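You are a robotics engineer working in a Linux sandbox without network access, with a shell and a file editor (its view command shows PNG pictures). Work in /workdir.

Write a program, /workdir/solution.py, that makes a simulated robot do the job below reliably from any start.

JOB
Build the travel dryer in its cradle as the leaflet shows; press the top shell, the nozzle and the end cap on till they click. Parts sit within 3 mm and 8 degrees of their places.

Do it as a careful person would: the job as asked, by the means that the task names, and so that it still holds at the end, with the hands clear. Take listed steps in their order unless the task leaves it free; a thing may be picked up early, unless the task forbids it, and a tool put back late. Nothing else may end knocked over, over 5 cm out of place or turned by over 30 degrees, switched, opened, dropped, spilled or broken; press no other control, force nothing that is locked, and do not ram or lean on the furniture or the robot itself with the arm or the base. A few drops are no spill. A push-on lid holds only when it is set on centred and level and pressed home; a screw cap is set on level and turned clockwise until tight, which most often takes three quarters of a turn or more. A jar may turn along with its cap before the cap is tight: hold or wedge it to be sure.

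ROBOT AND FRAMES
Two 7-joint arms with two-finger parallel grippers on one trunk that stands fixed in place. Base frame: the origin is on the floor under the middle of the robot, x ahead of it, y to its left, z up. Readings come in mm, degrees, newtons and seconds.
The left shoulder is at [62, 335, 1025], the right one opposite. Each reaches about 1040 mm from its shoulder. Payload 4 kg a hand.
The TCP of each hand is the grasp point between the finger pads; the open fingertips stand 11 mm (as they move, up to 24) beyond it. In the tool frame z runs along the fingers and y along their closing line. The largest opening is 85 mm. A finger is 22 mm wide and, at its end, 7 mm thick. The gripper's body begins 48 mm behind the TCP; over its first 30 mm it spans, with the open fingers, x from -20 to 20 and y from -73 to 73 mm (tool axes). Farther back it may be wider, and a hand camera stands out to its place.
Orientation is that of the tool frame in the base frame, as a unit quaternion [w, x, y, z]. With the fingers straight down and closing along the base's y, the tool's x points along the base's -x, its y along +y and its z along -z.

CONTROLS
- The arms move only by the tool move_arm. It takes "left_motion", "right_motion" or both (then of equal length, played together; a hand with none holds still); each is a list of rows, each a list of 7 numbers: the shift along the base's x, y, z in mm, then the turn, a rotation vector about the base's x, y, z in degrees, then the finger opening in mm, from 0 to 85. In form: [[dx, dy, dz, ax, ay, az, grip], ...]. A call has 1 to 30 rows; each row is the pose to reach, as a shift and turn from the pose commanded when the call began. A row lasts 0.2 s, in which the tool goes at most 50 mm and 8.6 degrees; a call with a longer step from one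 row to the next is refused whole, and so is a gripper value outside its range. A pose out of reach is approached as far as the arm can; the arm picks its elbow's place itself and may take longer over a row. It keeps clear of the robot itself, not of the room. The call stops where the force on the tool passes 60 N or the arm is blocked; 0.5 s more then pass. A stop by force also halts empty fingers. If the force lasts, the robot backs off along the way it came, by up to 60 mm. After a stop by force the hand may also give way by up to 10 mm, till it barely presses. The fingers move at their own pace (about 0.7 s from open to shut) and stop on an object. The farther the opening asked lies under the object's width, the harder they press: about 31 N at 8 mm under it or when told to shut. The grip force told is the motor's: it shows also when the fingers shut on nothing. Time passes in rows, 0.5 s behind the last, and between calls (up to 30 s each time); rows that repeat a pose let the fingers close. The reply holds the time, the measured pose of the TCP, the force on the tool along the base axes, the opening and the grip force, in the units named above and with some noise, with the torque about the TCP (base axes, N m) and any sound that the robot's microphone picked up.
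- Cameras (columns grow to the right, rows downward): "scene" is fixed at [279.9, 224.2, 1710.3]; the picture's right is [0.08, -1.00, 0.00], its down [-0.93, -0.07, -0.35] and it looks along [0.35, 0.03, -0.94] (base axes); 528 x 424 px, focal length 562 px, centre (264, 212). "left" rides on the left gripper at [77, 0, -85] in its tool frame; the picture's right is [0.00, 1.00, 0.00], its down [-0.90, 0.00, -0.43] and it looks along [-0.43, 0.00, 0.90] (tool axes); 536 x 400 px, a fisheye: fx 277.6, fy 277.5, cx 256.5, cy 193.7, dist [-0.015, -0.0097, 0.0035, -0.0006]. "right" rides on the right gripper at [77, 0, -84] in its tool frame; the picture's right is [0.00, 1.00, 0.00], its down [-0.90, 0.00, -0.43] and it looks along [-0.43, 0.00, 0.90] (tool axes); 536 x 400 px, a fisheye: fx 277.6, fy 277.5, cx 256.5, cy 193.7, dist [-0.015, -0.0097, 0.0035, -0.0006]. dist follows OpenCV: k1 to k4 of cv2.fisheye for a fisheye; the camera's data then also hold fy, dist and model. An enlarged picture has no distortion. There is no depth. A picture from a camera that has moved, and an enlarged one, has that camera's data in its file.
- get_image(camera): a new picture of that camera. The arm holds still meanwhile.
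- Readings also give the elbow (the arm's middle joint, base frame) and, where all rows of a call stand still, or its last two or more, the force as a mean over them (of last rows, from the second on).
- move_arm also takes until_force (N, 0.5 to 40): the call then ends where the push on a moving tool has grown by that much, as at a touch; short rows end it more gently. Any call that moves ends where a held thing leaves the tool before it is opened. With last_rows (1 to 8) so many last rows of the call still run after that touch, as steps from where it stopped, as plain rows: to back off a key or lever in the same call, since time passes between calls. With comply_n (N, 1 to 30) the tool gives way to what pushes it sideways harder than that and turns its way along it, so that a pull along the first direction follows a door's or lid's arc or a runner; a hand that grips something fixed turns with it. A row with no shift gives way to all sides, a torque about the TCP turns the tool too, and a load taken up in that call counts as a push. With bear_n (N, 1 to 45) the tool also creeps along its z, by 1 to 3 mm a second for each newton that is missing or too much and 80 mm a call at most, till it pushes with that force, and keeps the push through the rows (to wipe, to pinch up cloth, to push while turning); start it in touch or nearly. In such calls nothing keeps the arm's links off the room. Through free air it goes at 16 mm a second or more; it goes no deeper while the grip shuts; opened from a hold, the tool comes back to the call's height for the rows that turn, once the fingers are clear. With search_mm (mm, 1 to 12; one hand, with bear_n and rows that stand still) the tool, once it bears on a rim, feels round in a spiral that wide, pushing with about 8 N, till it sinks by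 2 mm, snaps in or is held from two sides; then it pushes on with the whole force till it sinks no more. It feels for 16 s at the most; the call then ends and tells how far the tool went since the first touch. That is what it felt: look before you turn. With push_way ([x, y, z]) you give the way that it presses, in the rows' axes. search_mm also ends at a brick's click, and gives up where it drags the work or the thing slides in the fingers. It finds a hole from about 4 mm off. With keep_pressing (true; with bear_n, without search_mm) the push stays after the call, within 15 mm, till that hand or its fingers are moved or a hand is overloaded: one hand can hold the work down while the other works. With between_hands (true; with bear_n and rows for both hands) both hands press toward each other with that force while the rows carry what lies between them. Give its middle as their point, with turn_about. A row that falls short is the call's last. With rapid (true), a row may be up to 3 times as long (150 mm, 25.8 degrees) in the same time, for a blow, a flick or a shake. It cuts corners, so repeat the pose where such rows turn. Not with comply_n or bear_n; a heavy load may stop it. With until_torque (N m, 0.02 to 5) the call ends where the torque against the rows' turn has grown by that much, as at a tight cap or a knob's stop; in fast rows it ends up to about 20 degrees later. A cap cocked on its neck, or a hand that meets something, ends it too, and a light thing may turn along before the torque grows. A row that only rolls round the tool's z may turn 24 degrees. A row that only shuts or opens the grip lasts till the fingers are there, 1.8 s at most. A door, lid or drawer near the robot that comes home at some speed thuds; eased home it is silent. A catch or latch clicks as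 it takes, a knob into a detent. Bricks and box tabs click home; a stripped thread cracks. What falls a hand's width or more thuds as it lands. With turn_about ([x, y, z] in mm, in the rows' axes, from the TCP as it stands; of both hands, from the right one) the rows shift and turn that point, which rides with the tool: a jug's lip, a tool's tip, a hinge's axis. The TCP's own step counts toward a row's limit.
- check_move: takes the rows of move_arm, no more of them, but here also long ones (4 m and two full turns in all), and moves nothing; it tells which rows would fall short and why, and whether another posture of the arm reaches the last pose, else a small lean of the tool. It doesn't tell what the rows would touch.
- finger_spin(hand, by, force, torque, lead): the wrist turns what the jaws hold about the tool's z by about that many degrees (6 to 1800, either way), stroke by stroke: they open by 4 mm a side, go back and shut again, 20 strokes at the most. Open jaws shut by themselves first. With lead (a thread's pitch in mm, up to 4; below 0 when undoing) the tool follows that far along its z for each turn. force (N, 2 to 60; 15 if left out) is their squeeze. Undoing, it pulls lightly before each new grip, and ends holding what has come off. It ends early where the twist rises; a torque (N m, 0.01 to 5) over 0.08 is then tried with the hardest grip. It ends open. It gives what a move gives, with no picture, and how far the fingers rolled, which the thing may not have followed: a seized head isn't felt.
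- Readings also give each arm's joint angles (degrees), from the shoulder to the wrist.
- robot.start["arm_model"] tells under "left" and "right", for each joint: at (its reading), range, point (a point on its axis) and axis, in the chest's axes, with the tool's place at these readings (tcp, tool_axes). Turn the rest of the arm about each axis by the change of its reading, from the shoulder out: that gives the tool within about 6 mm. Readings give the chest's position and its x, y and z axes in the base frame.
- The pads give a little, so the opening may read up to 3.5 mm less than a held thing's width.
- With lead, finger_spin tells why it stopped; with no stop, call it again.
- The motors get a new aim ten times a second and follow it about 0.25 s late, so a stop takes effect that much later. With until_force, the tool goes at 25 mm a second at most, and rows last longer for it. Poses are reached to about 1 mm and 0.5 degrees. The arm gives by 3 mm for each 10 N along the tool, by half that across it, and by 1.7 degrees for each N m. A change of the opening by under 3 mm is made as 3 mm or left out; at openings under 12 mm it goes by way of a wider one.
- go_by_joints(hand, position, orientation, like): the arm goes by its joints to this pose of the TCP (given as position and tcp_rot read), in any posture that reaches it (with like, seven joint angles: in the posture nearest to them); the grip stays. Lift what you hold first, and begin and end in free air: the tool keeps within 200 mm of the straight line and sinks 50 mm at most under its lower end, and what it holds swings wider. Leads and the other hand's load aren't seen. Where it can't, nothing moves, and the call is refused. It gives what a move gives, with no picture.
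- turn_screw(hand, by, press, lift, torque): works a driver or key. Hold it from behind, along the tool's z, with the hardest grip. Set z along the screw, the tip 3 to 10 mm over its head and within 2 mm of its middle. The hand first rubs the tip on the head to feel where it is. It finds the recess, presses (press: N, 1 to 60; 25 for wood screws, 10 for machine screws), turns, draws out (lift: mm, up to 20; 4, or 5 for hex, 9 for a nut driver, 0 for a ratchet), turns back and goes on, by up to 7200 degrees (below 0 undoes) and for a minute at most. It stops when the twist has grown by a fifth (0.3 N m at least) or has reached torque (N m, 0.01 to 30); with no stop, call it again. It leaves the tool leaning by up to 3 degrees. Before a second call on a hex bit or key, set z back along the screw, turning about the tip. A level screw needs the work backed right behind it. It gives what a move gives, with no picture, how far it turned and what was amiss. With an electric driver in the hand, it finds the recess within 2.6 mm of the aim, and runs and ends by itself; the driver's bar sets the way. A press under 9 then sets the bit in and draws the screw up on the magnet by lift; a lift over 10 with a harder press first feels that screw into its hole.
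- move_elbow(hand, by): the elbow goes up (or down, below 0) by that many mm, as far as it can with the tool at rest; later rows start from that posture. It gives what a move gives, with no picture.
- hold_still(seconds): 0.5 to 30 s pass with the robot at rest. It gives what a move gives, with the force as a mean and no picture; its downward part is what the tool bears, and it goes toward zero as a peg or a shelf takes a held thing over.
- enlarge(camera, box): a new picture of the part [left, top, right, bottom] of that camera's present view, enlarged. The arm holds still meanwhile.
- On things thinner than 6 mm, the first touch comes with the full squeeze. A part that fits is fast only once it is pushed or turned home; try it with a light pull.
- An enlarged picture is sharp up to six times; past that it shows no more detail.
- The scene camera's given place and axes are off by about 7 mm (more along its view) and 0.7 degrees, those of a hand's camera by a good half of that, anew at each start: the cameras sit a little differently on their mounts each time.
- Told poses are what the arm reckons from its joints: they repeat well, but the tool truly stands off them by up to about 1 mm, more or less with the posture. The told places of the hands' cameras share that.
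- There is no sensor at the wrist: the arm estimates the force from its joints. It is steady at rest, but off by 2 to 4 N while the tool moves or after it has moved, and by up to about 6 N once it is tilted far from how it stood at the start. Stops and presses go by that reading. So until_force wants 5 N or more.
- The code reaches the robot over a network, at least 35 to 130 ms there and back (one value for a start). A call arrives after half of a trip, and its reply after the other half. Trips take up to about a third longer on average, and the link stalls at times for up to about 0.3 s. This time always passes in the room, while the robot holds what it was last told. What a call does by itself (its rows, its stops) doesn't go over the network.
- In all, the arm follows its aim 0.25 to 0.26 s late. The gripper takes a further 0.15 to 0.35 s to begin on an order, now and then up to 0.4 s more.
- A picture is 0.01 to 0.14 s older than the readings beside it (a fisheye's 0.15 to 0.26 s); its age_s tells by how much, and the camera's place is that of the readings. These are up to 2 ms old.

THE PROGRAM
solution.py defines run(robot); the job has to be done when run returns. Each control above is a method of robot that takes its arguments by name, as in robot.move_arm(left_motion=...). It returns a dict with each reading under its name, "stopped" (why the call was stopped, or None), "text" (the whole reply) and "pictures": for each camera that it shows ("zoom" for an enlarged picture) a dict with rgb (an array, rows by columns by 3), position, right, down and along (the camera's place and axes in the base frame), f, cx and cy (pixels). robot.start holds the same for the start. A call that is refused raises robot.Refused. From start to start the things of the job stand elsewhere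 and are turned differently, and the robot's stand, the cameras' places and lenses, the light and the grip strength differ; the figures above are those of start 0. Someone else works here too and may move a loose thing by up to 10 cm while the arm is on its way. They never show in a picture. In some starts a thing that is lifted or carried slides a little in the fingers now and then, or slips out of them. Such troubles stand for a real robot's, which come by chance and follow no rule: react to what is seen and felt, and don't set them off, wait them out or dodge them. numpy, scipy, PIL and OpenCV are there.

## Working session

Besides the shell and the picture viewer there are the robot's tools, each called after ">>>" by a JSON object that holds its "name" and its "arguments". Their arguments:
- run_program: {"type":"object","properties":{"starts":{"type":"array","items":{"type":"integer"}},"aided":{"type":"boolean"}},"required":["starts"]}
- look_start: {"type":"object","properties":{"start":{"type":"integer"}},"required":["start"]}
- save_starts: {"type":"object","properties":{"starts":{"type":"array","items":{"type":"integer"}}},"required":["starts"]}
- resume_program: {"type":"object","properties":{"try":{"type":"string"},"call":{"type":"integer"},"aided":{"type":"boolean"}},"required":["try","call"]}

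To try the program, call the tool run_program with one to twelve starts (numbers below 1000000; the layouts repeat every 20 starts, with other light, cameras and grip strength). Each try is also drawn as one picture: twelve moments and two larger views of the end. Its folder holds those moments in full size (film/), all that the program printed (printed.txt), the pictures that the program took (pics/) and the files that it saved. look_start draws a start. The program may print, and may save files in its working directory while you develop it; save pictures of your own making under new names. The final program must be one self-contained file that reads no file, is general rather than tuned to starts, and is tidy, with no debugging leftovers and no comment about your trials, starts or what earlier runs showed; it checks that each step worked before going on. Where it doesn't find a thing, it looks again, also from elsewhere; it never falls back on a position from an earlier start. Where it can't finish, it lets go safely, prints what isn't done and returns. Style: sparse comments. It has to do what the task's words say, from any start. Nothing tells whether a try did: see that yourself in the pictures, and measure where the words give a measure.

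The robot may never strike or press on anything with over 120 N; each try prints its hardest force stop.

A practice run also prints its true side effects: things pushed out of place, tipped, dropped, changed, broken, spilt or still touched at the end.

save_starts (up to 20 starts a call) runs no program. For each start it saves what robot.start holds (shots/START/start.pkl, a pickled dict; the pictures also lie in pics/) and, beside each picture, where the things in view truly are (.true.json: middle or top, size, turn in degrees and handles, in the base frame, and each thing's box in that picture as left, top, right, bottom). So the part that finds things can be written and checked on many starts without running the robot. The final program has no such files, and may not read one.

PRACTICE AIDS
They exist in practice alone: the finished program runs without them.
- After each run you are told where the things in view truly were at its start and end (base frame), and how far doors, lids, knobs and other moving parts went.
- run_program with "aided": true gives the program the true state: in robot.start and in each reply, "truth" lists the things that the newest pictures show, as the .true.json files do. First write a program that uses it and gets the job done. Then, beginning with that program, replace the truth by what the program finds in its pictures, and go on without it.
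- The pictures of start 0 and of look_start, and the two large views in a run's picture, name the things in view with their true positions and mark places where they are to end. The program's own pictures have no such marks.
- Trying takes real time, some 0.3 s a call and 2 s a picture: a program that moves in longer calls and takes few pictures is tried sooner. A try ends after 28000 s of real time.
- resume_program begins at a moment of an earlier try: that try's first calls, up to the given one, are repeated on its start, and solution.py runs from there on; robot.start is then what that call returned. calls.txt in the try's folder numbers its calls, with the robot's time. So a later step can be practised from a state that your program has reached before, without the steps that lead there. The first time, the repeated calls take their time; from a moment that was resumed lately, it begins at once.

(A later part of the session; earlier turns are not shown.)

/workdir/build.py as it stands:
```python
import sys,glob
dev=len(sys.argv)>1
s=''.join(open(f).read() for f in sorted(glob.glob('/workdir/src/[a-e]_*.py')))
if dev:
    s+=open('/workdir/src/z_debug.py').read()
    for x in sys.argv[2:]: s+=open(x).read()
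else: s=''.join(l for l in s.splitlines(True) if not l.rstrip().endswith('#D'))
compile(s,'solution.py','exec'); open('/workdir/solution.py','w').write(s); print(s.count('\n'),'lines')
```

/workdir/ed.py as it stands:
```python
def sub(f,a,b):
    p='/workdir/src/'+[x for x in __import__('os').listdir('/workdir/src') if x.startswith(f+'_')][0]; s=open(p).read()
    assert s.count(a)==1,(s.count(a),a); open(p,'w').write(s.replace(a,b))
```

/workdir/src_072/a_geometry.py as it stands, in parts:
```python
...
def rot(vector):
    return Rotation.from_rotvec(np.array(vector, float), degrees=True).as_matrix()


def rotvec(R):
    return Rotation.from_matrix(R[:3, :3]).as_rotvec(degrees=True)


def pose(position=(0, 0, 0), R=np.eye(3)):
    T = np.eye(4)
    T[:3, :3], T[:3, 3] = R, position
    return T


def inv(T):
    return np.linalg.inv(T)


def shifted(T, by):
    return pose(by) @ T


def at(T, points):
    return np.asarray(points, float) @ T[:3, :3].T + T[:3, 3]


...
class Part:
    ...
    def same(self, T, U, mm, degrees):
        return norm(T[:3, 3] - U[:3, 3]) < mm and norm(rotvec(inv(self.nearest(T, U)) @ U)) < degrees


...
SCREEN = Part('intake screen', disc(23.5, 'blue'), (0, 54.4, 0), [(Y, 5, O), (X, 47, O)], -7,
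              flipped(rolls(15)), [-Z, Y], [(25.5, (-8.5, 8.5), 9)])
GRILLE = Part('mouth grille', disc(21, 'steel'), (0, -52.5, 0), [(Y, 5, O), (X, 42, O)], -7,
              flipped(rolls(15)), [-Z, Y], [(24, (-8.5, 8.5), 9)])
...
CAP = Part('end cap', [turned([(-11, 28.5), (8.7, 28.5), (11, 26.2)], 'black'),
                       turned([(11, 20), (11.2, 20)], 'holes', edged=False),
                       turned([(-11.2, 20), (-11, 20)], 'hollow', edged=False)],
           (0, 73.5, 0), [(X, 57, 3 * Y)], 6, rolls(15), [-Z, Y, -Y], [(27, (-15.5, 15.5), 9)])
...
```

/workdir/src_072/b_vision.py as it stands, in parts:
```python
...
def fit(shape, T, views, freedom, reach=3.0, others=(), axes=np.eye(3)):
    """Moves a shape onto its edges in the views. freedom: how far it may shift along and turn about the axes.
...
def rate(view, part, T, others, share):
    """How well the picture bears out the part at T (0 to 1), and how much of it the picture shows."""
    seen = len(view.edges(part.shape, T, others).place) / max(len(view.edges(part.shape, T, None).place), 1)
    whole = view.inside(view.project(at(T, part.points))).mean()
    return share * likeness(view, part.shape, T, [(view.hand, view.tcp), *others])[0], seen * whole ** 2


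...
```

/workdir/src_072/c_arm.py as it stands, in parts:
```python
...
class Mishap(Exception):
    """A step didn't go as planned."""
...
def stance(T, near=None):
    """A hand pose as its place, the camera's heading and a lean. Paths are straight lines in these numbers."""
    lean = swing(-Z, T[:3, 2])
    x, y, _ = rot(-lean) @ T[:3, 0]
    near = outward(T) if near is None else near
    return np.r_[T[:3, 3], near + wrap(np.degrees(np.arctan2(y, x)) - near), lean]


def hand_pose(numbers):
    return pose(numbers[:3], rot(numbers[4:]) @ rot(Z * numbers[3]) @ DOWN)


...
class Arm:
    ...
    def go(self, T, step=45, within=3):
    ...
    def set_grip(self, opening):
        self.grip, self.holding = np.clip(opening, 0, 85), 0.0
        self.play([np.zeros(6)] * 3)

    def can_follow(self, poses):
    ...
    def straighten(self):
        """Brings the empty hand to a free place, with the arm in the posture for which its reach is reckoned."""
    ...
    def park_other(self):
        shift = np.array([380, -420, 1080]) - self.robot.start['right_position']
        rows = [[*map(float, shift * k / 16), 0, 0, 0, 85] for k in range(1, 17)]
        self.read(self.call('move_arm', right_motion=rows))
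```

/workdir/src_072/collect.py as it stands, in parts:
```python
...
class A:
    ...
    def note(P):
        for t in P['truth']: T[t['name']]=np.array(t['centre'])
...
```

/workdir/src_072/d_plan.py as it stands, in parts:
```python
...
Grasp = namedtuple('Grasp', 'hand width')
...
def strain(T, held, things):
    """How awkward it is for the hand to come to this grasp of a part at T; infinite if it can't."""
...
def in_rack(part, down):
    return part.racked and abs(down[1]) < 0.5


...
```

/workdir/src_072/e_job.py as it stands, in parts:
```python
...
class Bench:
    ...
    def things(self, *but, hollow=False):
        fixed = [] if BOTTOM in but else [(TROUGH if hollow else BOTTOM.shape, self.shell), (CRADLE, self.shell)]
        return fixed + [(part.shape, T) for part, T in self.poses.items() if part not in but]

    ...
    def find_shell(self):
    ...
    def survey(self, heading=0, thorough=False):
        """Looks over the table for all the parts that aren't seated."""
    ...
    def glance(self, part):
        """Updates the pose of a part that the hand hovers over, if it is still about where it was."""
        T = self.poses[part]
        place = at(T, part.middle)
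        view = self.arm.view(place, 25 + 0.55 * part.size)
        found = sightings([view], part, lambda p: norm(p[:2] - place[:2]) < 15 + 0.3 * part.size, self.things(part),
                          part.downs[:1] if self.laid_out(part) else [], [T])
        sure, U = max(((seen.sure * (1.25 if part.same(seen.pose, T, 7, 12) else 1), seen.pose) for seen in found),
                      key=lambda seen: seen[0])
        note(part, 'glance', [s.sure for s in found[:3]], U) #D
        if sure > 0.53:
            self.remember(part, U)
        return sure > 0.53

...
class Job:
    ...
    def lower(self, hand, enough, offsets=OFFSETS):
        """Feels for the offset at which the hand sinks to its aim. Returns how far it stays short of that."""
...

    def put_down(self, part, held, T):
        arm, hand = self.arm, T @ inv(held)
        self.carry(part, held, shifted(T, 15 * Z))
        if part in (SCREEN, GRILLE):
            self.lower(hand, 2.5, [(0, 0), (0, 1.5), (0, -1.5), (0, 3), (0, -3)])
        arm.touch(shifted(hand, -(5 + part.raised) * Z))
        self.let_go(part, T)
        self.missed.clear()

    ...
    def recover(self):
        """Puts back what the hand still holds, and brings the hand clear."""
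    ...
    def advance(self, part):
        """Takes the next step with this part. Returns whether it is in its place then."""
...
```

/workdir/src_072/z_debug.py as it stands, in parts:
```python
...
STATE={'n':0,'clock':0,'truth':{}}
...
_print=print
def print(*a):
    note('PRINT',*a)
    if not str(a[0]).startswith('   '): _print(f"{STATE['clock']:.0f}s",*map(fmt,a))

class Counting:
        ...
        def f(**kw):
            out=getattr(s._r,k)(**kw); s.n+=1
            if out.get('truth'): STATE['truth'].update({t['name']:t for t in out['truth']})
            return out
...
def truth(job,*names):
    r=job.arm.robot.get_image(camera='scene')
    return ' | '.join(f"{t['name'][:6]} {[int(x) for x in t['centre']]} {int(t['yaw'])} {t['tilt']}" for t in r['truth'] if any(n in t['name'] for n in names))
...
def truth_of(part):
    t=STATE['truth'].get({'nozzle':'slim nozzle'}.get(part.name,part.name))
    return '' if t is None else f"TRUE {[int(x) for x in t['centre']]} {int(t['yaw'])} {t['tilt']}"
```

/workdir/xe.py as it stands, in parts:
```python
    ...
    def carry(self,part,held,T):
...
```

```bash
cd /workdir && python3 - <<'EOF'
from ed import sub
sub('e', '''    def put_down(self, part, held, T):
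        arm, hand = self.arm, T @ inv(held)
        self.carry(part, held, shifted(T, 15 * Z))
        if part in (SCREEN, GRILLE):
            self.lower(hand, 2.5, [(0, 0), (0, 1.5), (0, -1.5), (0, 3), (0, -3)])
''', '''    def remeasure(self, part, held, T):
        """Looks how a part that was picked up lying sits in the fingers, and reckons with that if the hand can."""
        arm, now, others = self.arm, self.arm.tcp @ held, self.bench.things(part)
        view, found = arm.view(at(now, part.middle), 20 + 0.6 * part.size), []
        for pitch in -16, 0, 16:
            U = pose(now[:3, 3], rot(arm.tcp[:3, 1] * pitch) @ now[:3, :3])
            for reach in 4, 1.5:
                U, share = fit(part.shape, U, [view], [4, 0.5, 4, 1, 12, 1], reach, others, arm.tcp[:3, :3])
            found.append((rate(view, part, U, others, share)[0], U))
        good, U = max(found, key=lambda found: found[0])
        note(part, 'remeasure', [f[0] for f in found], (U - now)[:3, 3], rotvec(U @ inv(now)), U, truth_of(part)) #D
        for share in 1, 0.5, 0:
            seen = inv(arm.tcp) @ pose(U[:3, 3], rot(share * rotvec(U @ inv(now))) @ now[:3, :3])
            if good > 0.4 and strain(T, Grasp(inv(seen), arm.opening), []) < np.inf and arm.can_follow([T @ inv(seen)]):
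                return seen
        return held

    def put_down(self, part, held, T):
        self.carry(part, held, shifted(T, 15 * Z))
        if part is CAP and in_rack(part, -T[2, :3]):
            held = self.remeasure(part, held, T)
        arm, hand = self.arm, T @ inv(held)
        if part in (SCREEN, GRILLE, CAP) and in_rack(part, -T[2, :3]):
            self.lower(hand, 2.5 + 2 * (part is CAP), [(0, 0), (0, 1.5), (0, -1.5), (0, 3), (0, -3), (0, 5), (0, -5)])
''')
sub('e', '''(1.25 if part.same(seen.pose, T, 7, 12) else 1), seen.pose) for seen in found),
                      key=lambda seen: seen[0])''', '''(1.25 if part.same(seen.pose, T, 7, 12) else 0.85), seen.pose)
                       for seen in found), key=lambda seen: seen[0])''')
EOF
cat > xf.py <<'EOF'

import random
def run(robot):
    R=random.Random(int(abs(robot.start['left_position'][0]*10+robot.start['pictures']['scene']['position'][0]*100)))
    robot=Counting(robot); job=Job(robot); arm,bench=job.arm,job.bench
    arm.park_other(); arm.straighten(); bench.find_shell(); bench.survey()
    part=CAP; drops=0; steps=0; troubled=False
    def push_on(part,held):
        nonlocal drops,steps
        _print('taken upright after',steps,'steps',truth(job,'end cap')); steps=0; drops+=1
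        if drops>3: raise KeyError
        a=stance(shifted(arm.tcp,Z*R.uniform(30,60))); b=a.copy(); b[:2]+=[R.uniform(0,35),R.uniform(-55,25)]
        arm.go(hand_pose(a),30); arm.go(hand_pose(b),30)
        g=arm.grip; arm.set_grip(arm.opening+5); arm.set_grip(g)
        note('DROP',part,truth(job,'end cap'))
        raise Mishap('it slipped from the fingers')
    job.push_on=push_on
    while steps<6 and STATE['clock']<520:
        try:
            steps+=1
            if troubled or arm.twisted:
                troubled=False; job.recover(); arm.straighten()
            job.advance(part); note('AFTER',truth(job,'end cap'))
        except Mishap as m: print(m); troubled=True
        except KeyError: break
EOF
python3 build.py dev xf.py; grep -h "glance" runs/071*/log.txt runs/073*/log.txt | grep -v "end cap" | sed 's/.*glance \[\([0-9.]*\).*/\1/' | sort -n | awk '{a[NR]=$1} END{for(i=1;i<=20;i++) printf "%s ", a[int(i*NR/20)]; print NR}'
```

```text
1866 lines
0.60 0.64 0.66 0.70 0.73 0.76 0.79 0.82 0.83 0.84 0.86 0.87 0.88 0.90 0.91 0.92 0.93 0.94 0.95 0.98 163
```

>>> {"name": "run_program", "arguments": {"starts": [644,641,643,645,638,640], "aided": true}}

```text
start 644: the program ran to its end; ended at 513 s after 272 calls; force stops 0; side effects: td end is still touched; picture: runs/074_start644/film.png
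truly, at the start (base frame, mm): heater middle [781.0, 482.0, 760.0], turned 179.0 degrees; fan motor middle [836.0, 578.0, 760.0], turned -118.0 degrees; mouth grille middle [682.0, 470.0, 761.0], turned 0.0 degrees; intake screen middle [682.0, 550.0, 764.0], turned 0.0 degrees; cold shot button middle [683.0, 255.0, 750.0], turned -94.0 degrees; switch block middle [577.0, 178.0, 750.0], turned -156.0 degrees; capacitor middle [613.0, 116.0, 750.0], turned 12.0 degrees; cord inlet middle [559.0, 314.0, 750.0], turned 19.0 degrees; top shell middle [730.0, 148.0, 763.0], turned -90.0 degrees; slim nozzle middle [596.0, 460.0, 766.0], turned 90.0 degrees; end cap middle [595.0, 561.0, 769.0], turned 180.0 degrees; square lotion bottle middle [708.0, -433.0, 779.0], turned -82.0 degrees; little funnel middle [703.0, -366.0, 762.0], turned -90.0 degrees; kit caddy middle [738.0, -571.0, 754.0], turned -90.0 degrees; square spray bottle middle [788.0, -433.0, 779.0], turned -82.0 degrees; square shampoo bottle middle [788.0, -366.0, 779.0], turned -82.0 degrees
truly, at the end (base frame, mm): heater middle [781.0, 482.0, 760.0], turned 179.0 degrees; fan motor middle [836.0, 578.0, 760.0], turned -118.0 degrees; mouth grille middle [682.0, 470.0, 761.0], turned 0.0 degrees; intake screen middle [684.0, 548.0, 764.0], turned 69.0 degrees; cold shot button middle [683.0, 255.0, 750.0], turned -94.0 degrees; switch block middle [577.0, 178.0, 750.0], turned -156.0 degrees; capacitor middle [613.0, 116.0, 750.0], turned 12.0 degrees; cord inlet middle [559.0, 314.0, 750.0], turned 19.0 degrees; top shell middle [730.0, 148.0, 763.0], turned -90.0 degrees; slim nozzle middle [596.0, 460.0, 766.0], turned 90.0 degrees; end cap middle [595.0, 560.0, 769.0], turned 180.0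 degrees; bottom shell middle [690.0, 343.0, 771.0], turned -90.0 degrees; travel dryer leaflet middle [934.0, 325.0, 873.0], turned -91.0 degrees; square lotion bottle middle [708.0, -433.0, 779.0], turned -82.0 degrees
taken upright after 1 steps end ca [595, 560, 769] 179 90
73s it slipped from the fingers
taken upright after 2 steps end ca [596, 560, 768] 0 90
207s it slipped from the fingers
266s it is not between the fingers as it should be
291s it is not between the fingers as it should be
taken upright after 4 steps end ca [597, 560, 769] -180 90
452s it slipped from the fingers
taken upright after 2 steps end ca [595, 560, 769] 180 90

start 641: the program crashed; ended at 514 s after 249 calls; force stops 0; side effects: none; picture: runs/074_start641/film.png
truly, at the start (base frame, mm): heater middle [756.0, 403.0, 760.0], turned -159.0 degrees; fan motor middle [790.0, 475.0, 760.0], turned -79.0 degrees; mouth grille middle [682.0, 370.0, 761.0], turned 0.0 degrees; intake screen middle [682.0, 450.0, 764.0], turned 0.0 degrees; cold shot button middle [615.0, -80.0, 750.0], turned -176.0 degrees; switch block middle [559.0, 145.0, 750.0], turned 84.0 degrees; capacitor middle [620.0, -14.0, 750.0], turned -62.0 degrees; cord inlet middle [583.0, 61.0, 750.0], turned 150.0 degrees; top shell middle [730.0, 48.0, 763.0], turned -90.0 degrees; slim nozzle middle [596.0, 360.0, 766.0], turned 90.0 degrees; end cap middle [595.0, 461.0, 769.0], turned 180.0 degrees; new fan middle [668.0, -103.0, 752.0], turned -90.0 degrees; filter cap middle [728.0, -238.0, 884.0], turned -25.0 degrees; lint basket middle [728.0, -238.0, 883.0], turned -90.0 degrees; blow-dryer body middle [749.0, -192.0, 813.0], turned -25.0 degrees; bottom shell middle [690.0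, 243.0, 771.0], turned -90.0 degrees
truly, at the end (base frame, mm): heater middle [756.0, 403.0, 760.0], turned -159.0 degrees; fan motor middle [790.0, 475.0, 760.0], turned -79.0 degrees; mouth grille middle [682.0, 370.0, 761.0], turned 0.0 degrees; intake screen middle [682.0, 450.0, 764.0], turned 0.0 degrees; cold shot button middle [615.0, -80.0, 750.0], turned -176.0 degrees; switch block middle [559.0, 145.0, 750.0], turned 84.0 degrees; capacitor middle [620.0, -14.0, 750.0], turned -62.0 degrees; cord inlet middle [583.0, 61.0, 750.0], turned 150.0 degrees; top shell middle [730.0, 48.0, 763.0], turned -90.0 degrees; slim nozzle middle [596.0, 360.0, 766.0], turned 90.0 degrees; end cap middle [596.0, 460.0, 769.0], turned 0.0 degrees; bottom shell middle [690.0, 243.0, 771.0], turned -90.0 degrees; travel dryer leaflet middle [940.0, 261.0, 873.0], turned -91.0 degrees; new fan middle [668.0, -103.0, 752.0], turned -90.0 degrees; filter cap middle [728.0, -238.0, 884.0], turned -25.0 degrees; lint basket middle [728.0, -238.0, 883.0], turned -90.0 degrees
taken upright after 1 steps end ca [595, 460, 769] 179 90
71s it slipped from the fingers
taken upright after 2 steps end ca [596, 461, 768] -180 90
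154s it slipped from the fingers
taken upright after 3 steps end ca [597, 460, 769] 0 90
283s it slipped from the fingers
Traceback (most recent call last):
  File "solution.py", line 1864, in run
    job.advance(part); note('AFTER',truth(job,'end cap'))
    ~~~~~~~~~~~^^^^^^
  File "solution.py", line 1722, in advance
    bench.search(part, self.last_seen.get(part))
    ~~~~~~~~~~~~^^^^^^^^^^^^^^^^^^^^^^^^^^^^^^^^
  File "solution.py", line 1335, in search
    raise LookupError(f'the {part.name} is nowhere to be seen')
LookupError: the end cap is nowhere to be seen

start 643: the program ran to its end; ended at 443 s after 311 calls; force stops 0; side effects: td end is still touched; picture: runs/074_start643/film.png
truly, at the start (base frame, mm): heater middle [766.0, 425.0, 760.0], turned 152.0 degrees; fan motor middle [830.0, 521.0, 760.0], turned -130.0 degrees; mouth grille middle [682.0, 420.0, 761.0], turned 0.0 degrees; intake screen middle [682.0, 500.0, 764.0], turned 0.0 degrees; cold shot button middle [623.0, 182.0, 750.0], turned -84.0 degrees; switch block middle [568.0, 178.0, 750.0], turned 60.0 degrees; capacitor middle [593.0, 11.0, 750.0], turned -13.0 degrees; cord inlet middle [562.0, 288.0, 750.0], turned 100.0 degrees; top shell middle [730.0, 98.0, 763.0], turned -90.0 degrees; slim nozzle middle [596.0, 410.0, 766.0], turned 90.0 degrees; end cap middle [595.0, 511.0, 769.0], turned 180.0 degrees; filter cap middle [728.0, -188.0, 884.0], turned -25.0 degrees
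truly, at the end (base frame, mm): heater middle [766.0, 425.0, 760.0], turned 152.0 degrees; fan motor middle [830.0, 521.0, 760.0], turned -130.0 degrees; mouth grille middle [682.0, 420.0, 761.0], turned 0.0 degrees; intake screen middle [683.0, 499.0, 763.0], turned 1.0 degrees; cold shot button middle [623.0, 182.0, 750.0], turned -84.0 degrees; switch block middle [568.0, 178.0, 750.0], turned 60.0 degrees; capacitor middle [593.0, 11.0, 750.0], turned -13.0 degrees; cord inlet middle [562.0, 288.0, 750.0], turned 100.0 degrees; top shell middle [730.0, 98.0, 763.0], turned -90.0 degrees; slim nozzle middle [596.0, 410.0, 766.0], turned 90.0 degrees; end cap middle [597.0, 511.0, 769.0], turned 0.0 degrees; bottom shell middle [690.0, 293.0, 771.0], turned -90.0 degrees; travel dryer leaflet middle [939.0, 255.0, 873.0], turned -91.0 degrees; little funnel middle [703.0, -416.0, 762.0], turned -90.0 degrees
taken upright after 1 steps end ca [595, 511, 769] 180 90
76s it slipped from the fingers
taken upright after 6 steps end ca [597, 510, 768] 0 90
272s it slipped from the fingers
taken upright after 1 steps end ca [593, 499, 763] 20 180
346s it slipped from the fingers
taken upright after 2 steps end ca [597, 511, 769] 0 90

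start 645: the program ran to its end; ended at 350 s after 221 calls; force stops 0; side effects: td end is still touched; picture: runs/074_start645/film.png
truly, at the start (base frame, mm): heater middle [794.0, 542.0, 760.0], turned -171.0 degrees; fan motor middle [784.0, 610.0, 760.0], turned -96.0 degrees; mouth grille middle [682.0, 520.0, 761.0], turned 0.0 degrees; intake screen middle [682.0, 600.0, 764.0], turned 0.0 degrees; cold shot button middle [573.0, 418.0, 750.0], turned -72.0 degrees; switch block middle [604.0, 254.0, 750.0], turned 74.0 degrees; capacitor middle [590.0, 100.0, 750.0], turned 131.0 degrees; cord inlet middle [565.0, 197.0, 750.0], turned 96.0 degrees; top shell middle [734.0, 195.0, 763.0], turned -92.0 degrees; slim nozzle middle [596.0, 510.0, 766.0], turned 90.0 degrees; end cap middle [595.0, 611.0, 769.0], turned 180.0 degrees; filter cap middle [728.0, -88.0, 884.0], turned -25.0 degrees; lint basket middle [728.0, -88.0, 883.0], turned -90.0 degrees; bottom shell middle [690.0, 393.0, 771.0], turned -90.0 degrees; new fan middle [668.0, 47.0, 752.0], turned -90.0 degrees; blow-dryer body middle [750.0, -42.0, 813.0], turned -25.0 degrees
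truly, at the end (base frame, mm): heater middle [794.0, 542.0, 760.0], turned -171.0 degrees; fan motor middle [784.0, 610.0, 760.0], turned -96.0 degrees; mouth grille middle [682.0, 520.0, 761.0], turned 0.0 degrees; intake screen middle [682.0, 600.0, 764.0], turned 0.0 degrees; cold shot button middle [573.0, 418.0, 750.0], turned -72.0 degrees; switch block middle [604.0, 254.0, 750.0], turned 74.0 degrees; capacitor middle [590.0, 100.0, 750.0], turned 131.0 degrees; cord inlet middle [565.0, 197.0, 750.0], turned 96.0 degrees; top shell middle [734.0, 195.0, 763.0], turned -92.0 degrees; slim nozzle middle [596.0, 509.0, 766.0], turned 95.0 degrees; end cap middle [595.0, 611.0, 770.0], turned 0.0 degrees; bottom shell middle [690.0, 393.0, 771.0], turned -90.0 degrees; travel dryer leaflet middle [935.0, 395.0, 873.0], turned -90.0 degrees
taken upright after 1 steps end ca [595, 610, 769] -180 90
75s it slipped from the fingers
taken upright after 2 steps end ca [597, 611, 769] 0 90
164s it slipped from the fingers
taken upright after 2 steps end ca [596, 610, 769] -179 90
274s it slipped from the fingers
taken upright after 2 steps end ca [595, 611, 770] 0 90

start 638: the program ran to its end; ended at 345 s after 214 calls; force stops 0; side effects: td end is still touched; picture: runs/074_start638/film.png
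truly, at the start (base frame, mm): heater middle [789.0, 465.0, 760.0], turned -162.0 degrees; fan motor middle [760.0, 575.0, 760.0], turned -89.0 degrees; mouth grille middle [682.0, 470.0, 761.0], turned 0.0 degrees; intake screen middle [682.0, 550.0, 764.0], turned 0.0 degrees; cold shot button middle [806.0, 388.0, 750.0], turned -115.0 degrees; switch block middle [599.0, 14.0, 750.0], turned -150.0 degrees; capacitor middle [559.0, 308.0, 750.0], turned 88.0 degrees; cord inlet middle [567.0, 233.0, 750.0], turned -95.0 degrees; top shell middle [723.0, 139.0, 763.0], turned -87.0 degrees; slim nozzle middle [596.0, 460.0, 766.0], turned 90.0 degrees; end cap middle [595.0, 561.0, 769.0], turned 180.0 degrees; new fan middle [668.0, -3.0, 752.0], turned -90.0 degrees; filter cap middle [728.0, -138.0, 884.0], turned -25.0 degrees; blow-dryer body middle [750.0, -92.0, 813.0], turned -25.0 degrees
truly, at the end (base frame, mm): heater middle [789.0, 465.0, 760.0], turned -162.0 degrees; fan motor middle [760.0, 575.0, 760.0], turned -89.0 degrees; mouth grille middle [682.0, 470.0, 761.0], turned 0.0 degrees; intake screen middle [684.0, 550.0, 763.0], turned 0.0 degrees; cold shot button middle [806.0, 388.0, 750.0], turned -115.0 degrees; switch block middle [599.0, 14.0, 750.0], turned -150.0 degrees; capacitor middle [559.0, 308.0, 750.0], turned 88.0 degrees; cord inlet middle [567.0, 233.0, 750.0], turned -95.0 degrees; top shell middle [723.0, 139.0, 763.0], turned -87.0 degrees; slim nozzle middle [596.0, 460.0, 766.0], turned 90.0 degrees; end cap middle [597.0, 515.0, 769.0], turned 0.0 degrees; bottom shell middle [690.0, 343.0, 771.0], turned -90.0 degrees; travel dryer leaflet middle [937.0, 343.0, 873.0], turned -90.0 degrees; square lotion bottle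 middle [708.0, -433.0, 779.0], turned -82.0 degrees
taken upright after 1 steps end ca [595, 561, 769] 180 90
76s it slipped from the fingers
taken upright after 4 steps end ca [595, 561, 769] 0 90
198s it slipped from the fingers
taken upright after 2 steps end ca [597, 560, 769] 0 90
307s it slipped from the fingers
taken upright after 1 steps end ca [597, 515, 769] 0 90

start 640: the program crashed; ended at 654 s after 179 calls; force stops 0; side effects: td end on the floor; picture: runs/074_start640/film.png
truly, at the start (base frame, mm): heater middle [750.0, 412.0, 760.0], turned -168.0 degrees; fan motor middle [773.0, 499.0, 760.0], turned -85.0 degrees; mouth grille middle [682.0, 420.0, 761.0], turned 0.0 degrees; intake screen middle [682.0, 500.0, 764.0], turned 0.0 degrees; cold shot button middle [608.0, -9.0, 750.0], turned -133.0 degrees; switch block middle [567.0, 216.0, 750.0], turned 95.0 degrees; capacitor middle [568.0, 270.0, 750.0], turned -33.0 degrees; cord inlet middle [803.0, 296.0, 750.0], turned 40.0 degrees; top shell middle [713.0, 110.0, 763.0], turned -100.0 degrees; slim nozzle middle [596.0, 410.0, 766.0], turned 90.0 degrees; end cap middle [595.0, 511.0, 769.0], turned 180.0 degrees; new fan middle [668.0, -53.0, 752.0], turned -90.0 degrees; filter cap middle [728.0, -188.0, 884.0], turned -25.0 degrees
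truly, at the end (base frame, mm): heater middle [750.0, 412.0, 760.0], turned -168.0 degrees; fan motor middle [773.0, 499.0, 760.0], turned -85.0 degrees; mouth grille middle [682.0, 420.0, 761.0], turned 0.0 degrees; intake screen middle [682.0, 500.0, 764.0], turned 0.0 degrees; cold shot button middle [608.0, -9.0, 750.0], turned -133.0 degrees; switch block middle [567.0, 216.0, 750.0], turned 95.0 degrees; capacitor middle [568.0, 270.0, 750.0], turned -33.0 degrees; cord inlet middle [803.0, 296.0, 750.0], turned 40.0 degrees; top shell middle [713.0, 110.0, 763.0], turned -100.0 degrees; slim nozzle middle [596.0, 410.0, 766.0], turned 90.0 degrees; end cap middle [182.0, 231.0, 11.0], turned -108.0 degrees; bottom shell middle [690.0, 293.0, 771.0], turned -90.0 degrees; travel dryer leaflet middle [933.0, 301.0, 873.0], turned -90.0 degrees; new fan middle [668.0, -53.0, 752.0], turned -90.0 degrees; blow-dryer body middle [749.0, -142.0, 813.0], turned -25.0 degrees; filter cap middle [728.0, -188.0, 884.0], turned -25.0 degrees
taken upright after 1 steps end ca [595, 510, 769] 180 90
74s it slipped from the fingers
286s it is not between the fingers as it should be
Traceback (most recent call last):
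  File "solution.py", line 1864, in run
    job.advance(part); note('AFTER',truth(job,'end cap'))
    ~~~~~~~~~~~^^^^^^
  File "solution.py", line 1731, in advance
    plan = self.approach(part, lost)
  File "solution.py", line 1432, in approach
    bench.locate(part)
    ~~~~~~~~~~~~^^^^^^
  File "solution.py", line 1344, in locate
    self.search(part, place)
    ~~~~~~~~~~~^^^^^^^^^^^^^
  File "solution.py", line 1335, in search
    raise LookupError(f'the {part.name} is nowhere to be seen')
LookupError: the end cap is nowhere to be seen
```

```bash
cd /workdir && cp final_072.py solution.py; grep -h "remeasure\|short" runs/074*/log.txt | cut -c1-220; echo; tac runs/074_start641/log.txt | awk '{print} /DROP/{exit}' | tac | cut -c1-200
```

```text
118s c50 p11 end cap remeasure [0.67 0.67 0.86] [0.01 1.4 0.03] [0.79 0.04 -0.15] T[595.0 562.3 784.0][-178.9 -0.16 0.00] TRUE [595, 561, 785] 0 91
121s c53 p11 short [0 [0 0]] [0.27 0.62 -0.85] [0.50 2.5 -0.20]
141s c67 p12 PRINT    check: left hand would fall short: row 7, 8 (row 7: joint 7 at its end (1 is at the shoulder); short by 14.0 mm and 79.0 degrees; another posture of the arm reaches the last pose)
141s c68 p12 PRINT    check: left hand would fall short: row 7, 8 (row 7: joint 7 at its end (1 is at the shoulder); short by 14.0 mm and 82.0 degrees; another posture of the arm reaches the last pose)
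141s c69 p12 PRINT    check: left hand would fall short: row 7, 8 (row 7: joint 7 at its end (1 is at the shoulder); short by 13.0 mm and 78.0 degrees; another posture of the arm reaches the last pose)
141s c70 p12 PRINT    check: left hand would fall short: row 7, 8 (row 7: joint 7 at its end (1 is at the shoulder); short by 13.0 mm and 78.0 degrees; another posture of the arm reaches the last pose)
141s c71 p12 PRINT    check: left hand would fall short: row 4, 5, 6, 7, 8 (row 4: joint 7 at its end (1 is at the shoulder); short by 0.0 mm and 73.0 degrees; another posture of the arm reaches the last pose)
153s c80 p13 end cap remeasure [0.80 0.80 0.53] [0.07 1.5 -0.88] [-0.88 -0.30 -0.12] T[595.6 562.8 782.9][179.0 0.57 0.59] TRUE [595, 562, 784] 0 90
156s c83 p13 short [0 [0 0]] [-0.06 -0.18 -0.61] [1.6 1.0 0.40]
163s c92 p14 PRINT    check: left hand would fall short: row 7, 8 (row 7: joint 7 at its end (1 is at the shoulder); short by 13.0 mm and 80.0 degrees; another posture of the arm reaches the last pose)
163s c93 p14 PRINT    check: left hand would fall short: row 7, 8 (row 7: joint 7 at its end (1 is at the shoulder); short by 14.0 mm and 82.0 degrees; another posture of the arm reaches the last pose)
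163s c94 p14 PRINT    check: left hand would fall short: row 7, 8 (row 7: joint 7 at its end (1 is at the shoulder); short by 13.0 mm and 78.0 degrees; another posture of the arm reaches the last pose)
163s c95 p14 PRINT    check: left hand would fall short: row 7, 8 (row 7: joint 7 at its end (1 is at the shoulder); short by 14.0 mm and 78.0 degrees; another posture of the arm reaches the last pose)
163s c96 p14 PRINT    check: left hand would fall short: row 4, 5, 6, 7, 8 (row 4: joint 7 at its end (1 is at the shoulder); short by 0.0 mm and 74.0 degrees; another posture of the arm reaches the last pose)
172s c103 p15 end cap remeasure [0.78 0.78 0.54] [0.07 0.75 -0.87] [-0.81 -0.31 -0.18] T[594.9 562.3 783.3][179.3 0.35 0.10] TRUE [595, 561, 784] 0 90
176s c106 p15 short [0.52 [0 0]] [-0.47 0.16 0.02] [1.0 -0.90 -0.50]
257s c154 p24 end cap remeasure [0.70 0.70 0.55] [0.64 -0.83 1.6] [-3.6 0.06 -0.35] T[594.9 560.7 784.8][140.1 3.5 107.9] TRUE [594, 561, 784] -3 97
262s c159 p24 short [2.0 [0 0]] [0.90 -0.09 1.5] [1.1 0.80 3.8]
127s c57 p14 end cap remeasure [0.39 0.39 0.17] [0.00 0.33 -1.3] [2.4 0.03 -0.01] T[594.4 460.1 782.0][2.3 -44.8 -0.35] TRUE [595, 459, 783] -179 90
132s c61 p14 short [0.65 [0 0]] [0.40 -0.35 0.15] [-4.6 -3.0 3.5]
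202s c106 p20 end cap remeasure [0.44 0.49 0.73] [0.05 -0.78 -0.75] [-20.3 -0.06 -0.43] T[594.2 461.5 782.6][129.2 18.0 99.3] TRUE [595, 463, 784] 3 94
208s c111 p20 short [10.3 [0 0]] [0.04 -0.74 9.8] [2.0 -0.60 3.6]
212s c115 p20 short [10.3 [0 1.5]] [0.54 1.2 9.8] [2.3 -1.8 3.7]
215s c118 p20 short [10.1 [0 -1.5]] [-0.26 -1.5 9.6] [1.7 -1.2 5.1]
219s c122 p20 short [10.6 [0 3]] [-0.16 3.0 10.1] [3.7 -1.3 3.6]
222s c125 p20 short [9.2 [0 -3]] [0.24 -2.9 8.7] [2.2 -0.40 2.9]
228s c130 p20 short [10.8 [0 5]] [-0.56 4.6 10.3] [3.2 -1.4 3.5]
233s c135 p20 short [0 [0 -5]] [0.44 -5.8 -0.53] [2.6 -1.7 3.9]
241s c145 p21 PRINT    check: left hand would fall short: row 4, 5, 6, 7 (row 4: joint 7 at its end (1 is at the shoulder); short by 0.0 mm and 59.0 degrees; another posture of the arm reaches the last pose)
241s c146 p21 PRINT    check: left hand would fall short: row 4, 5, 6, 7 (row 4: joint 7 at its end (1 is at the shoulder); short by 1.0 mm and 61.0 degrees; another posture of the arm reaches the last pose)
241s c147 p21 PRINT    check: left hand would fall short: row 4, 5, 6, 7 (row 4: joint 7 at its end (1 is at the shoulder); short by 0.0 mm and 57.0 degrees; another posture of the arm reaches the last pose)
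241s c148 p21 PRINT    check: left hand would fall short: row 4, 5, 6, 7 (row 4: joint 7 at its end (1 is at the shoulder); short by 1.0 mm and 47.0 degrees; another posture of the arm reaches the last pose)
241s c149 p21 PRINT    check: left hand would fall short: row 4, 5, 6, 7, 8 (row 4: joint 7 at its end (1 is at the shoulder); short by 0.0 mm and 59.0 degrees; another posture of the arm reaches the last pose)
252s c158 p22 end cap remeasure [0.78 0.61 0.45] [-0.06 0.60 -1.1] [-0.10 -1.0 -0.24] T[595.7 460.4 782.8][-0.11 -1.2 0.65] TRUE [596, 461, 784] 1 90
257s c163 p22 short [0.42 [0 0]] [0.11 0.42 -0.08] [-1.5 1.3 1.5]
124s c52 p11 end cap remeasure [0.76 0.76 0.76] [0.11 -1.6 -0.33] [-1.5 0.09 2.5] T[598.7 507.7 783.8][172.7 1.5 46.6] TRUE [599, 510, 785] 1 91
129s c57 p11 short [9.5 [0 0]] [-0.27 -0.02 9.0] [0.00 0.20 2.0]
135s c62 p11 short [9.9 [0 1.5]] [-0.37 0.98 9.4] [-2.9 -0.40 1.2]
140s c67 p11 short [2.7 [0 -1.5]] [0.23 -1.0 2.2] [-1.2 0.00 2.1]
144s c72 p11 PRINT    check: left hand would fall short: row 7, 8 (row 7: joint 7 at its end (1 is at the shoulder); short by 10.0 mm and 60.0 degrees; another posture of the arm reaches the last pose)
144s c73 p11 PRINT    check: left hand would fall short: row 7, 8 (row 7: joint 7 at its end (1 is at the shoulder); short by 11.0 mm and 60.0 degrees; another posture of the arm reaches the last pose)
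144s c74 p11 PRINT    check: left hand would fall short: row 7, 8 (row 7: joint 7 at its end (1 is at the shoulder); short by 10.0 mm and 60.0 degrees; another posture of the arm reaches the last pose)
144s c75 p11 PRINT    check: left hand would fall short: row 7, 8 (row 7: joint 7 at its end (1 is at the shoulder); short by 10.0 mm and 60.0 degrees; another posture of the arm reaches the last pose)
149s c81 p12 PRINT    check: left hand would fall short: row 7, 8 (row 7: joint 7 at its end (1 is at the shoulder); short by 13.0 mm and 74.0 degrees; another posture of the arm reaches the last pose)
149s c82 p12 PRINT    check: left hand would fall short: row 7, 8 (row 7: joint 7 at its end (1 is at the shoulder); short by 12.0 mm and 77.0 degrees; another posture of the arm reaches the last pose)
149s c83 p12 PRINT    check: left hand would fall short: row 7, 8 (row 7: joint 7 at its end (1 is at the shoulder); short by 12.0 mm and 73.0 degrees; another posture of the arm reaches the last pose)
149s c84 p12 PRINT    check: left hand would fall short: row 7, 8 (row 7: joint 7 at its end (1 is at the shoulder); short by 12.0 mm and 73.0 degrees; another posture of the arm reaches the last pose)
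160s c92 p13 end cap remeasure [0.48 0.48 0.38] [0.12 0.84 -0.56] [0.58 0.13 0.44] T[598.9 509.7 783.5][-173.7 2.0 -46.1] TRUE [599, 512, 785] -1 91
165s c97 p13 short [2.6 [0 0]] [0.02 -0.09 2.1] [-1.6 1.9 0.90]
169s c102 p13 PRINT    check: left hand would fall short: row 7, 8 (row 7: joint 7 at its end (1 is at the shoulder); short by 12.0 mm and 75.0 degrees; another posture of the arm reaches the last pose)
169s c103 p13 PRINT    check: left hand would fall short: row 7, 8 (row 7: joint 7 at its end (1 is at the shoulder); short by 12.0 mm and 73.0 degrees; another posture of the arm reaches the last pose)
169s c104 p13 PRINT    check: left hand would fall short: row 7, 8 (row 7: joint 7 at its end (1 is at the shoulder); short by 14.0 mm and 77.0 degrees; another posture of the arm reaches the last pose)
169s c105 p13 PRINT    check: left hand would fall short: row 7, 8 (row 7: joint 7 at its end (1 is at the shoulder); short by 12.0 mm and 76.0 degrees; another posture of the arm reaches the last pose)
172s c110 p14 PRINT    check: left hand would fall short: row 7, 8 (row 7: joint 7 at its end (1 is at the shoulder); short by 13.0 mm and 74.0 degrees; another posture of the arm reaches the last pose)
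172s c111 p14 PRINT    check: left hand would fall short: row 7, 8 (row 7: joint 7 at its end (1 is at the shoulder); short by 13.0 mm and 77.0 degrees; another posture of the arm reaches the last pose)
172s c112 p14 PRINT    check: left hand would fall short: row 7, 8 (row 7: joint 7 at its end (1 is at the shoulder); short by 12.0 mm and 73.0 degrees; another posture of the arm reaches the last pose)
172s c113 p14 PRINT    check: left hand would fall short: row 7, 8 (row 7: joint 7 at its end (1 is at the shoulder); short by 12.0 mm and 73.0 degrees; another posture of the arm reaches the last pose)
185s c123 p15 end cap remeasure [0.47 0.47 0.37] [0.10 0.76 -0.85] [1.1 0.05 0.26] T[599.7 510.1 783.3][-173.2 3.0 -46.2] TRUE [599, 512, 784] -2 91
190s c128 p15 short [2.1 [0 0]] [-0.54 -0.36 1.6] [-0.10 -0.90 1.3]
194s c133 p15 PRINT    check: left hand would fall short: row 7, 8 (row 7: joint 7 at its end (1 is at the shoulder); short by 12.0 mm and 75.0 degrees; another posture of the arm reaches the last pose)
194s c134 p15 PRINT    check: left hand would fall short: row 7, 8 (row 7: joint 7 at its end (1 is at the shoulder); short by 12.0 mm and 73.0 degrees; another posture of the arm reaches the last pose)
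194s c135 p15 PRINT    check: left hand would fall short: row 7, 8 (row 7: joint 7 at its end (1 is at the shoulder); short by 13.0 mm and 77.0 degrees; another posture of the arm reaches the last pose)
194s c136 p15 PRINT    check: left hand would fall short: row 7, 8 (row 7: joint 7 at its end (1 is at the shoulder); short by 12.0 mm and 76.0 degrees; another posture of the arm reaches the last pose)
198s c141 p16 PRINT    check: left hand would fall short: row 4, 5, 6, 7, 8, 9 (row 4: joint 7 at its end (1 is at the shoulder); short by 0.0 mm and 69.0 degrees; another posture of the arm reaches the last pose)
198s c142 p16 PRINT    check: left hand would fall short: row 4, 5, 6, 7, 8, 9 (row 4: joint 7 at its end (1 is at the shoulder); short by 1.0 mm and 71.0 degrees; another posture of the arm reaches the last pose)
198s c143 p16 PRINT    check: left hand would fall short: row 4, 5, 6, 7, 8, 9 (row 4: joint 7 at its end (1 is at the shoulder); short by 0.0 mm and 67.0 degrees; another posture of the arm reaches the last pose)
198s c144 p16 PRINT    check: left hand would fall short: row 4, 5, 6, 7, 8, 9 (row 4: joint 7 at its end (1 is at the shoulder); short by 1.0 mm and 56.0 degrees; another posture of the arm reaches the last pose)
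198s c145 p16 PRINT    check: left hand would fall short: row 4, 5, 6, 7, 8 (row 4: joint 7 at its end (1 is at the shoulder); short by 0.0 mm and 69.0 degrees; another posture of the arm reaches the last pose)
209s c154 p17 end cap remeasure [0.71 0.71 0.71] [0.10 -0.22 -0.75] [-3.7 0.14 0.73] T[595.7 509.0 782.4][-3.5 0.09 -0.73] TRUE [596, 510, 783] -1 91
213s c158 p17 short [9.2 [0 0]] [0.88 -0.22 8.7] [-0.80 -0.30 1.6]
218s c162 p17 short [10.1 [0 1.5]] [-0.02 0.98 9.6] [0.90 -0.50 0.50]
223s c167 p17 short [0.48 [0 -1.5]] [0.48 -1.3 -0.02] [-0.30 2.0 2.0]
227s c172 p17 PRINT    check: left hand would fall short: row 4, 5, 6, 7, 8, 9 (row 4: joint 7 at its end (1 is at the shoulder); short by 1.0 mm and 68.0 degrees; another posture of the arm reaches the last pose)
227s c173 p17 PRINT    check: left hand would fall short: row 4, 5, 6, 7, 8, 9 (row 4: joint 7 at its end (1 is at the shoulder); short by 3.0 mm and 70.0 degrees; another posture of the arm reaches the last pose)
227s c174 p17 PRINT    check: left hand would fall short: row 4, 5, 6, 7, 8, 9 (row 4: joint 7 at its end (1 is at the shoulder); short by 2.0 mm and 66.0 degrees; another posture of the arm reaches the last pose)
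227s c175 p17 PRINT    check: left hand would fall short: row 4, 5, 6, 7, 8, 9 (row 4: joint 7 at its end (1 is at the shoulder); short by 1.0 mm and 55.0 degrees; another posture of the arm reaches the last pose)
227s c176 p17 PRINT    check: left hand would fall short: row 4, 5, 6, 7, 8 (row 4: joint 7 at its end (1 is at the shoulder); short by 1.0 mm and 68.0 degrees; another posture of the arm reaches the last pose)
232s c182 p18 PRINT    check: left hand would fall short: row 4, 5, 6, 7, 8, 9 (row 4: joint 7 at its end (1 is at the shoulder); short by 1.0 mm and 67.0 degrees; another posture of the arm reaches the last pose)
232s c183 p18 PRINT    check: left hand would fall short: row 4, 5, 6, 7, 8, 9 (row 4: joint 7 at its end (1 is at the shoulder); short by 0.0 mm and 70.0 degrees; another posture of the arm reaches the last pose)
232s c184 p18 PRINT    check: left hand would fall short: row 4, 5, 6, 7, 8, 9 (row 4: joint 7 at its end (1 is at the shoulder); short by 1.0 mm and 65.0 degrees; another posture of the arm reaches the last pose)
232s c185 p18 PRINT    check: left hand would fall short: row 4, 5, 6, 7, 8, 9 (row 4: joint 7 at its end (1 is at the shoulder); short by 2.0 mm and 54.0 degrees; another posture of the arm reaches the last pose)
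232s c186 p18 PRINT    check: left hand would fall short: row 4, 5, 6, 7, 8 (row 4: joint 7 at its end (1 is at the shoulder); short by 1.0 mm and 67.0 degrees; another posture of the arm reaches the last pose)
243s c195 p19 end cap remeasure [0.92 0.73 0.74] [0.10 0.56 -0.87] [0.32 0.24 -0.30] T[596.1 510.1 782.2][0.65 0.24 -0.47] TRUE [596, 510, 784] -1 89
246s c198 p19 short [0.02 [0 0]] [0.14 0.13 -0.48] [0.20 1.8 0.30]
411s c287 p40 end cap remeasure [0.18 0.67 0.42] [0.37 -4.6 -3.9] [6.5 0.66 -9.2] T[596.4 505.5 779.4][-170.3 12.7 23.3] TRUE [596, 506, 782] -8 83
415s c290 p40 short [0 [0 0]] [-0.27 0.11 -1.3] [-0.80 0.30 2.3]
161s c64 p16 end cap remeasure [0.55 0.55 0.51] [0.65 -0.60 0.87] [-0.89 0.02 -0.84] T[595.5 561.2 784.8][142.6 -1.9 -109.2] TRUE [595, 561, 783] -5 93
166s c69 p16 short [2.9 [0 0]] [0.50 -0.56 2.4] [1.0 0.90 2.8]
395s c180 p39 end cap remeasure [0.58 0.58 0.44] [0.11 -0.83 -0.45] [-3.4 0.09 1.1] T[595.4 562.2 782.3][153.9 4.1 88.7] TRUE [596, 563, 783] -179 92
400s c185 p39 short [11.1 [0 0]] [0.19 -0.34 10.6] [1.2 1.4 -3.0]
405s c190 p39 short [12.0 [0 1.5]] [-0.11 2.1 11.5] [-1.7 1.5 -2.7]
409s c193 p39 short [10.3 [0 -1.5]] [-0.11 -1.6 9.8] [1.3 2.8 -2.8]
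414s c198 p39 short [12.0 [0 3]] [0.69 2.8 11.5] [2.1 1.5 -1.9]
418s c202 p39 short [0.76 [0 -3]] [0.19 -2.9 0.26] [1.5 1.8 -0.90]
492s c251 p45 end cap remeasure [0.52 0.52 0.45] [0.08 3.1 -0.66] [0.04 0.11 -0.42] T[596.3 565.8 782.4][-0.23 15.1 -0.79] TRUE [597, 565, 784] 179 86
496s c255 p45 short [0.11 [0 0]] [-0.44 0.16 -0.39] [0.40 0.50 -0.20]
128s c58 p14 end cap remeasure [0.70 0.56 0.53] [0.04 -0.61 -0.14] [-1.9 0.16 0.96] T[595.4 610.6 783.8][-23.1 -3.5 -177.6] TRUE [595, 610, 784] 2 88
131s c61 p14 short [0.07 [0 0]] [0.50 -0.08 -0.43] [-0.40 0.30 1.5]
213s c112 p20 end cap remeasure [0.63 0.63 0.46] [0.30 -2.2 2.1] [-0.55 0.14 -0.72] T[595.8 609.0 785.7][23.3 0.86 178.0] TRUE [595, 612, 784] -178 88
216s c115 p20 short [13.6 [0 0]] [0.18 -0.71 13.1] [-0.50 0.00 -0.10]
221s c120 p20 short [13.8 [0 1.5]] [0.38 0.49 13.3] [-0.20 0.30 0.40]
226s c125 p20 short [13.2 [0 -1.5]] [-0.22 -1.4 12.7] [2.6 -0.10 1.6]
231s c130 p20 short [13.8 [0 3]] [-0.22 3.2 13.3] [0.30 -1.3 2.4]
235s c134 p20 short [12.2 [0 -3]] [-0.32 -3.4 11.7] [0.80 1.7 1.3]
238s c137 p20 short [14.1 [0 5]] [0.28 4.6 13.6] [0.00 -1.5 0.60]
241s c140 p20 short [2.5 [0 -5]] [0.58 -4.5 2.0] [-1.8 0.40 3.6]
329s c196 p29 end cap remeasure [0.48 0.48 0.39] [0.02 -0.63 -0.76] [-0.38 -0.19 0.18] T[595.8 610.7 782.5][46.6 0.94 173.8] TRUE [596, 613, 783] -1 92
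334s c201 p29 short [0.43 [0 0]] [0.64 -1.2 -0.07] [0.30 -3.3 1.2]
338s c206 p29 PRINT    check: left hand would fall short: row 6, 7 (row 6: joint 7 at its end (1 is at the shoulder); short by 15.0 mm and 68.0 degrees; another posture of the arm reaches the last pose)
338s c207 p29 PRINT    check: left hand would fall short: row 7, 8 (row 7: joint 7 at its end (1 is at the shoulder); short by 13.0 mm and 67.0 degrees; another posture of the arm reaches the last pose)
338s c208 p29 PRINT    check: left hand would fall short: row 7, 8 (row 7: joint 7 at its end (1 is at the shoulder); short by 11.0 mm and 67.0 degrees; another posture of the arm reaches the last pose)
338s c209 p29 PRINT    check: left hand would fall short: row 7, 8 (row 7: joint 7 at its end (1 is at the shoulder); short by 11.0 mm and 67.0 degrees; another posture of the arm reaches the last pose)

283s c185 p24 DROP end cap end ca [596, 460, 769] 0 90
283s c185 p24 PRINT it slipped from the fingers
294s c192 p25 end cap leads [0.62 0.61 0.55] [[602.2 459.1] [602.2 459.4] [617.1 459.0]] TRUE [596, 460, 769] 0 90
303s c196 p27 end cap examine [602.2 462.0 768.3] [0.43 0.39 0.37 0.36] T[596.5 460.9 768.2][0.01 0.02 1.5] TRUE [596, 460, 769] 0 90
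313s c202 p30 end cap changes []
324s c212 p35 heater survey 0.91 T[756.4 401.9 760.0][0.00 -0.00 21.6]
324s c212 p35 nozzle survey 0.81 T[597.6 372.7 766.0][1.7 0.77 -0.98]
324s c212 p35 cold shot button survey 0.80 T[622.5 -78.9 750.5][-0.00 0.00 -85.7]
324s c212 p35 top shell survey 0.79 T[783.6 47.6 747.6][-0.14 -0.63 0.34]
324s c212 p35 capacitor survey 0.76 T[620.3 -13.5 750.5][-0.00 0.00 24.6]
324s c212 p35 intake screen survey 0.75 T[683.9 448.1 763.5][-1.8 0.01 -1.1]
324s c212 p35 cord inlet survey 0.73 T[584.2 60.6 750.5][0.00 0.00 -118.0]
324s c212 p35 fan motor survey 0.71 T[795.0 467.1 760.0][0.00 0.00 33.5]
324s c212 p35 end cap survey 0.70 T[598.0 458.4 768.5][0.31 0.00 -1.6]
324s c212 p35 mouth grille survey 0.61 T[682.6 368.0 761.0][0.01 -0.03 3.1]
324s c212 p35 switch block survey 0.59 T[558.9 138.6 750.5][-0.00 -0.00 172.4]
324s c212 p35 end cap leads [[0.70 [598.0 458.4]] [0.61 [596.8 458.1]] [0.59 [605.4 457.2]] [0.56 [599.5 457.8]]]
361s c216 p37 end cap examine [703.3 242.4 785.3] [0.18 0.09 0.09 0.08] T[659.4 280.7 768.5][-0.02 -0.49 -166.8] TRUE [596, 460, 769] 0 90
388s c226 p42 nozzle survey 0.81 T[597.7 375.4 766.0][-0.68 -0.17 0.04]
388s c226 p42 cold shot button survey 0.80 T[620.9 -76.5 750.5][-0.00 -0.00 -86.2]
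388s c226 p42 capacitor survey 0.77 T[619.9 -12.4 750.5][-0.00 0.00 24.6]
388s c226 p42 intake screen survey 0.77 T[683.1 450.5 763.5][1.5 0.00 0.79]
388s c226 p42 top shell survey 0.76 T[782.7 48.0 747.5][0.15 -0.78 0.03]
388s c226 p42 cord inlet survey 0.75 T[582.7 62.5 750.5][0.00 0.00 -120.0]
388s c226 p42 switch block survey 0.73 T[558.6 139.0 750.5][0.00 0.00 174.2]
388s c226 p42 heater survey 0.73 T[755.3 403.7 760.0][-0.00 -0.00 21.5]
388s c226 p42 fan motor survey 0.71 T[794.1 468.4 760.0][-0.00 -0.00 34.8]
388s c226 p42 end cap survey 0.68 T[597.4 459.9 768.5][-0.03 0.01 1.9]
388s c226 p42 mouth grille survey 0.59 T[682.0 370.9 761.0][0.73 0.01 -0.32]
388s c226 p42 end cap leads [[0.68 [597.4 459.9]] [0.62 [597.6 459.5]] [0.32 [606.0 461.7]] [0.27 [687.9 288.0]]]
427s c230 p44 end cap examine [703.3 279.9 785.3] [0.28 0.22 0.21 0.20] T[681.5 280.6 768.5][-1.7 -0.19 13.0] TRUE [596, 460, 769] 0 90
448s c234 p46 end cap examine [680.8 283.4 768.4] [0.39 0.35 0.35 0.35] T[679.7 275.3 768.5][0.76 -0.01 0.42] TRUE [596, 460, 769] 0 90
478s c245 p51 cold shot button survey 0.87 T[620.9 -81.0 750.5][-0.00 -0.00 -86.4]
478s c245 p51 nozzle survey 0.80 T[596.2 373.2 765.9][1.7 176.2 2.4]
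478s c245 p51 top shell survey 0.79 T[783.3 45.5 745.1][3.1 2.5 0.91]
478s c245 p51 end cap survey 0.78 T[597.0 457.6 768.4][0.54 -0.02 -2.3]
478s c245 p51 intake screen survey 0.77 T[681.2 447.2 763.4][-0.03 -0.02 0.79]
478s c245 p51 capacitor survey 0.75 T[619.1 -14.1 750.5][-0.00 0.00 28.0]
478s c245 p51 cord inlet survey 0.74 T[582.0 60.5 750.5][0.00 0.00 -119.2]
478s c245 p51 switch block survey 0.65 T[558.2 137.4 750.5][0.00 0.00 174.5]
478s c245 p51 heater survey 0.62 T[755.4 401.2 760.0][0.00 0.00 22.0]
478s c245 p51 fan motor survey 0.61 T[793.8 465.7 760.0][-0.00 0.00 34.2]
478s c245 p51 mouth grille survey 0.56 T[681.8 367.7 761.0][0.43 -0.04 2.8]
478s c245 p51 end cap leads [[0.78 [597.0 457.6]] [0.75 [596.2 457.1]] [0.62 [597.0 456.4]] [0.36 [595.2 457.3]]]
514s c249 p53 end cap examine [703.4 204.9 785.3] [0.19 0.17 0.08 0.08] T[776.9 136.4 768.5][-0.18 -1.9 175.0] TRUE [596, 460, 769] 0 90
```

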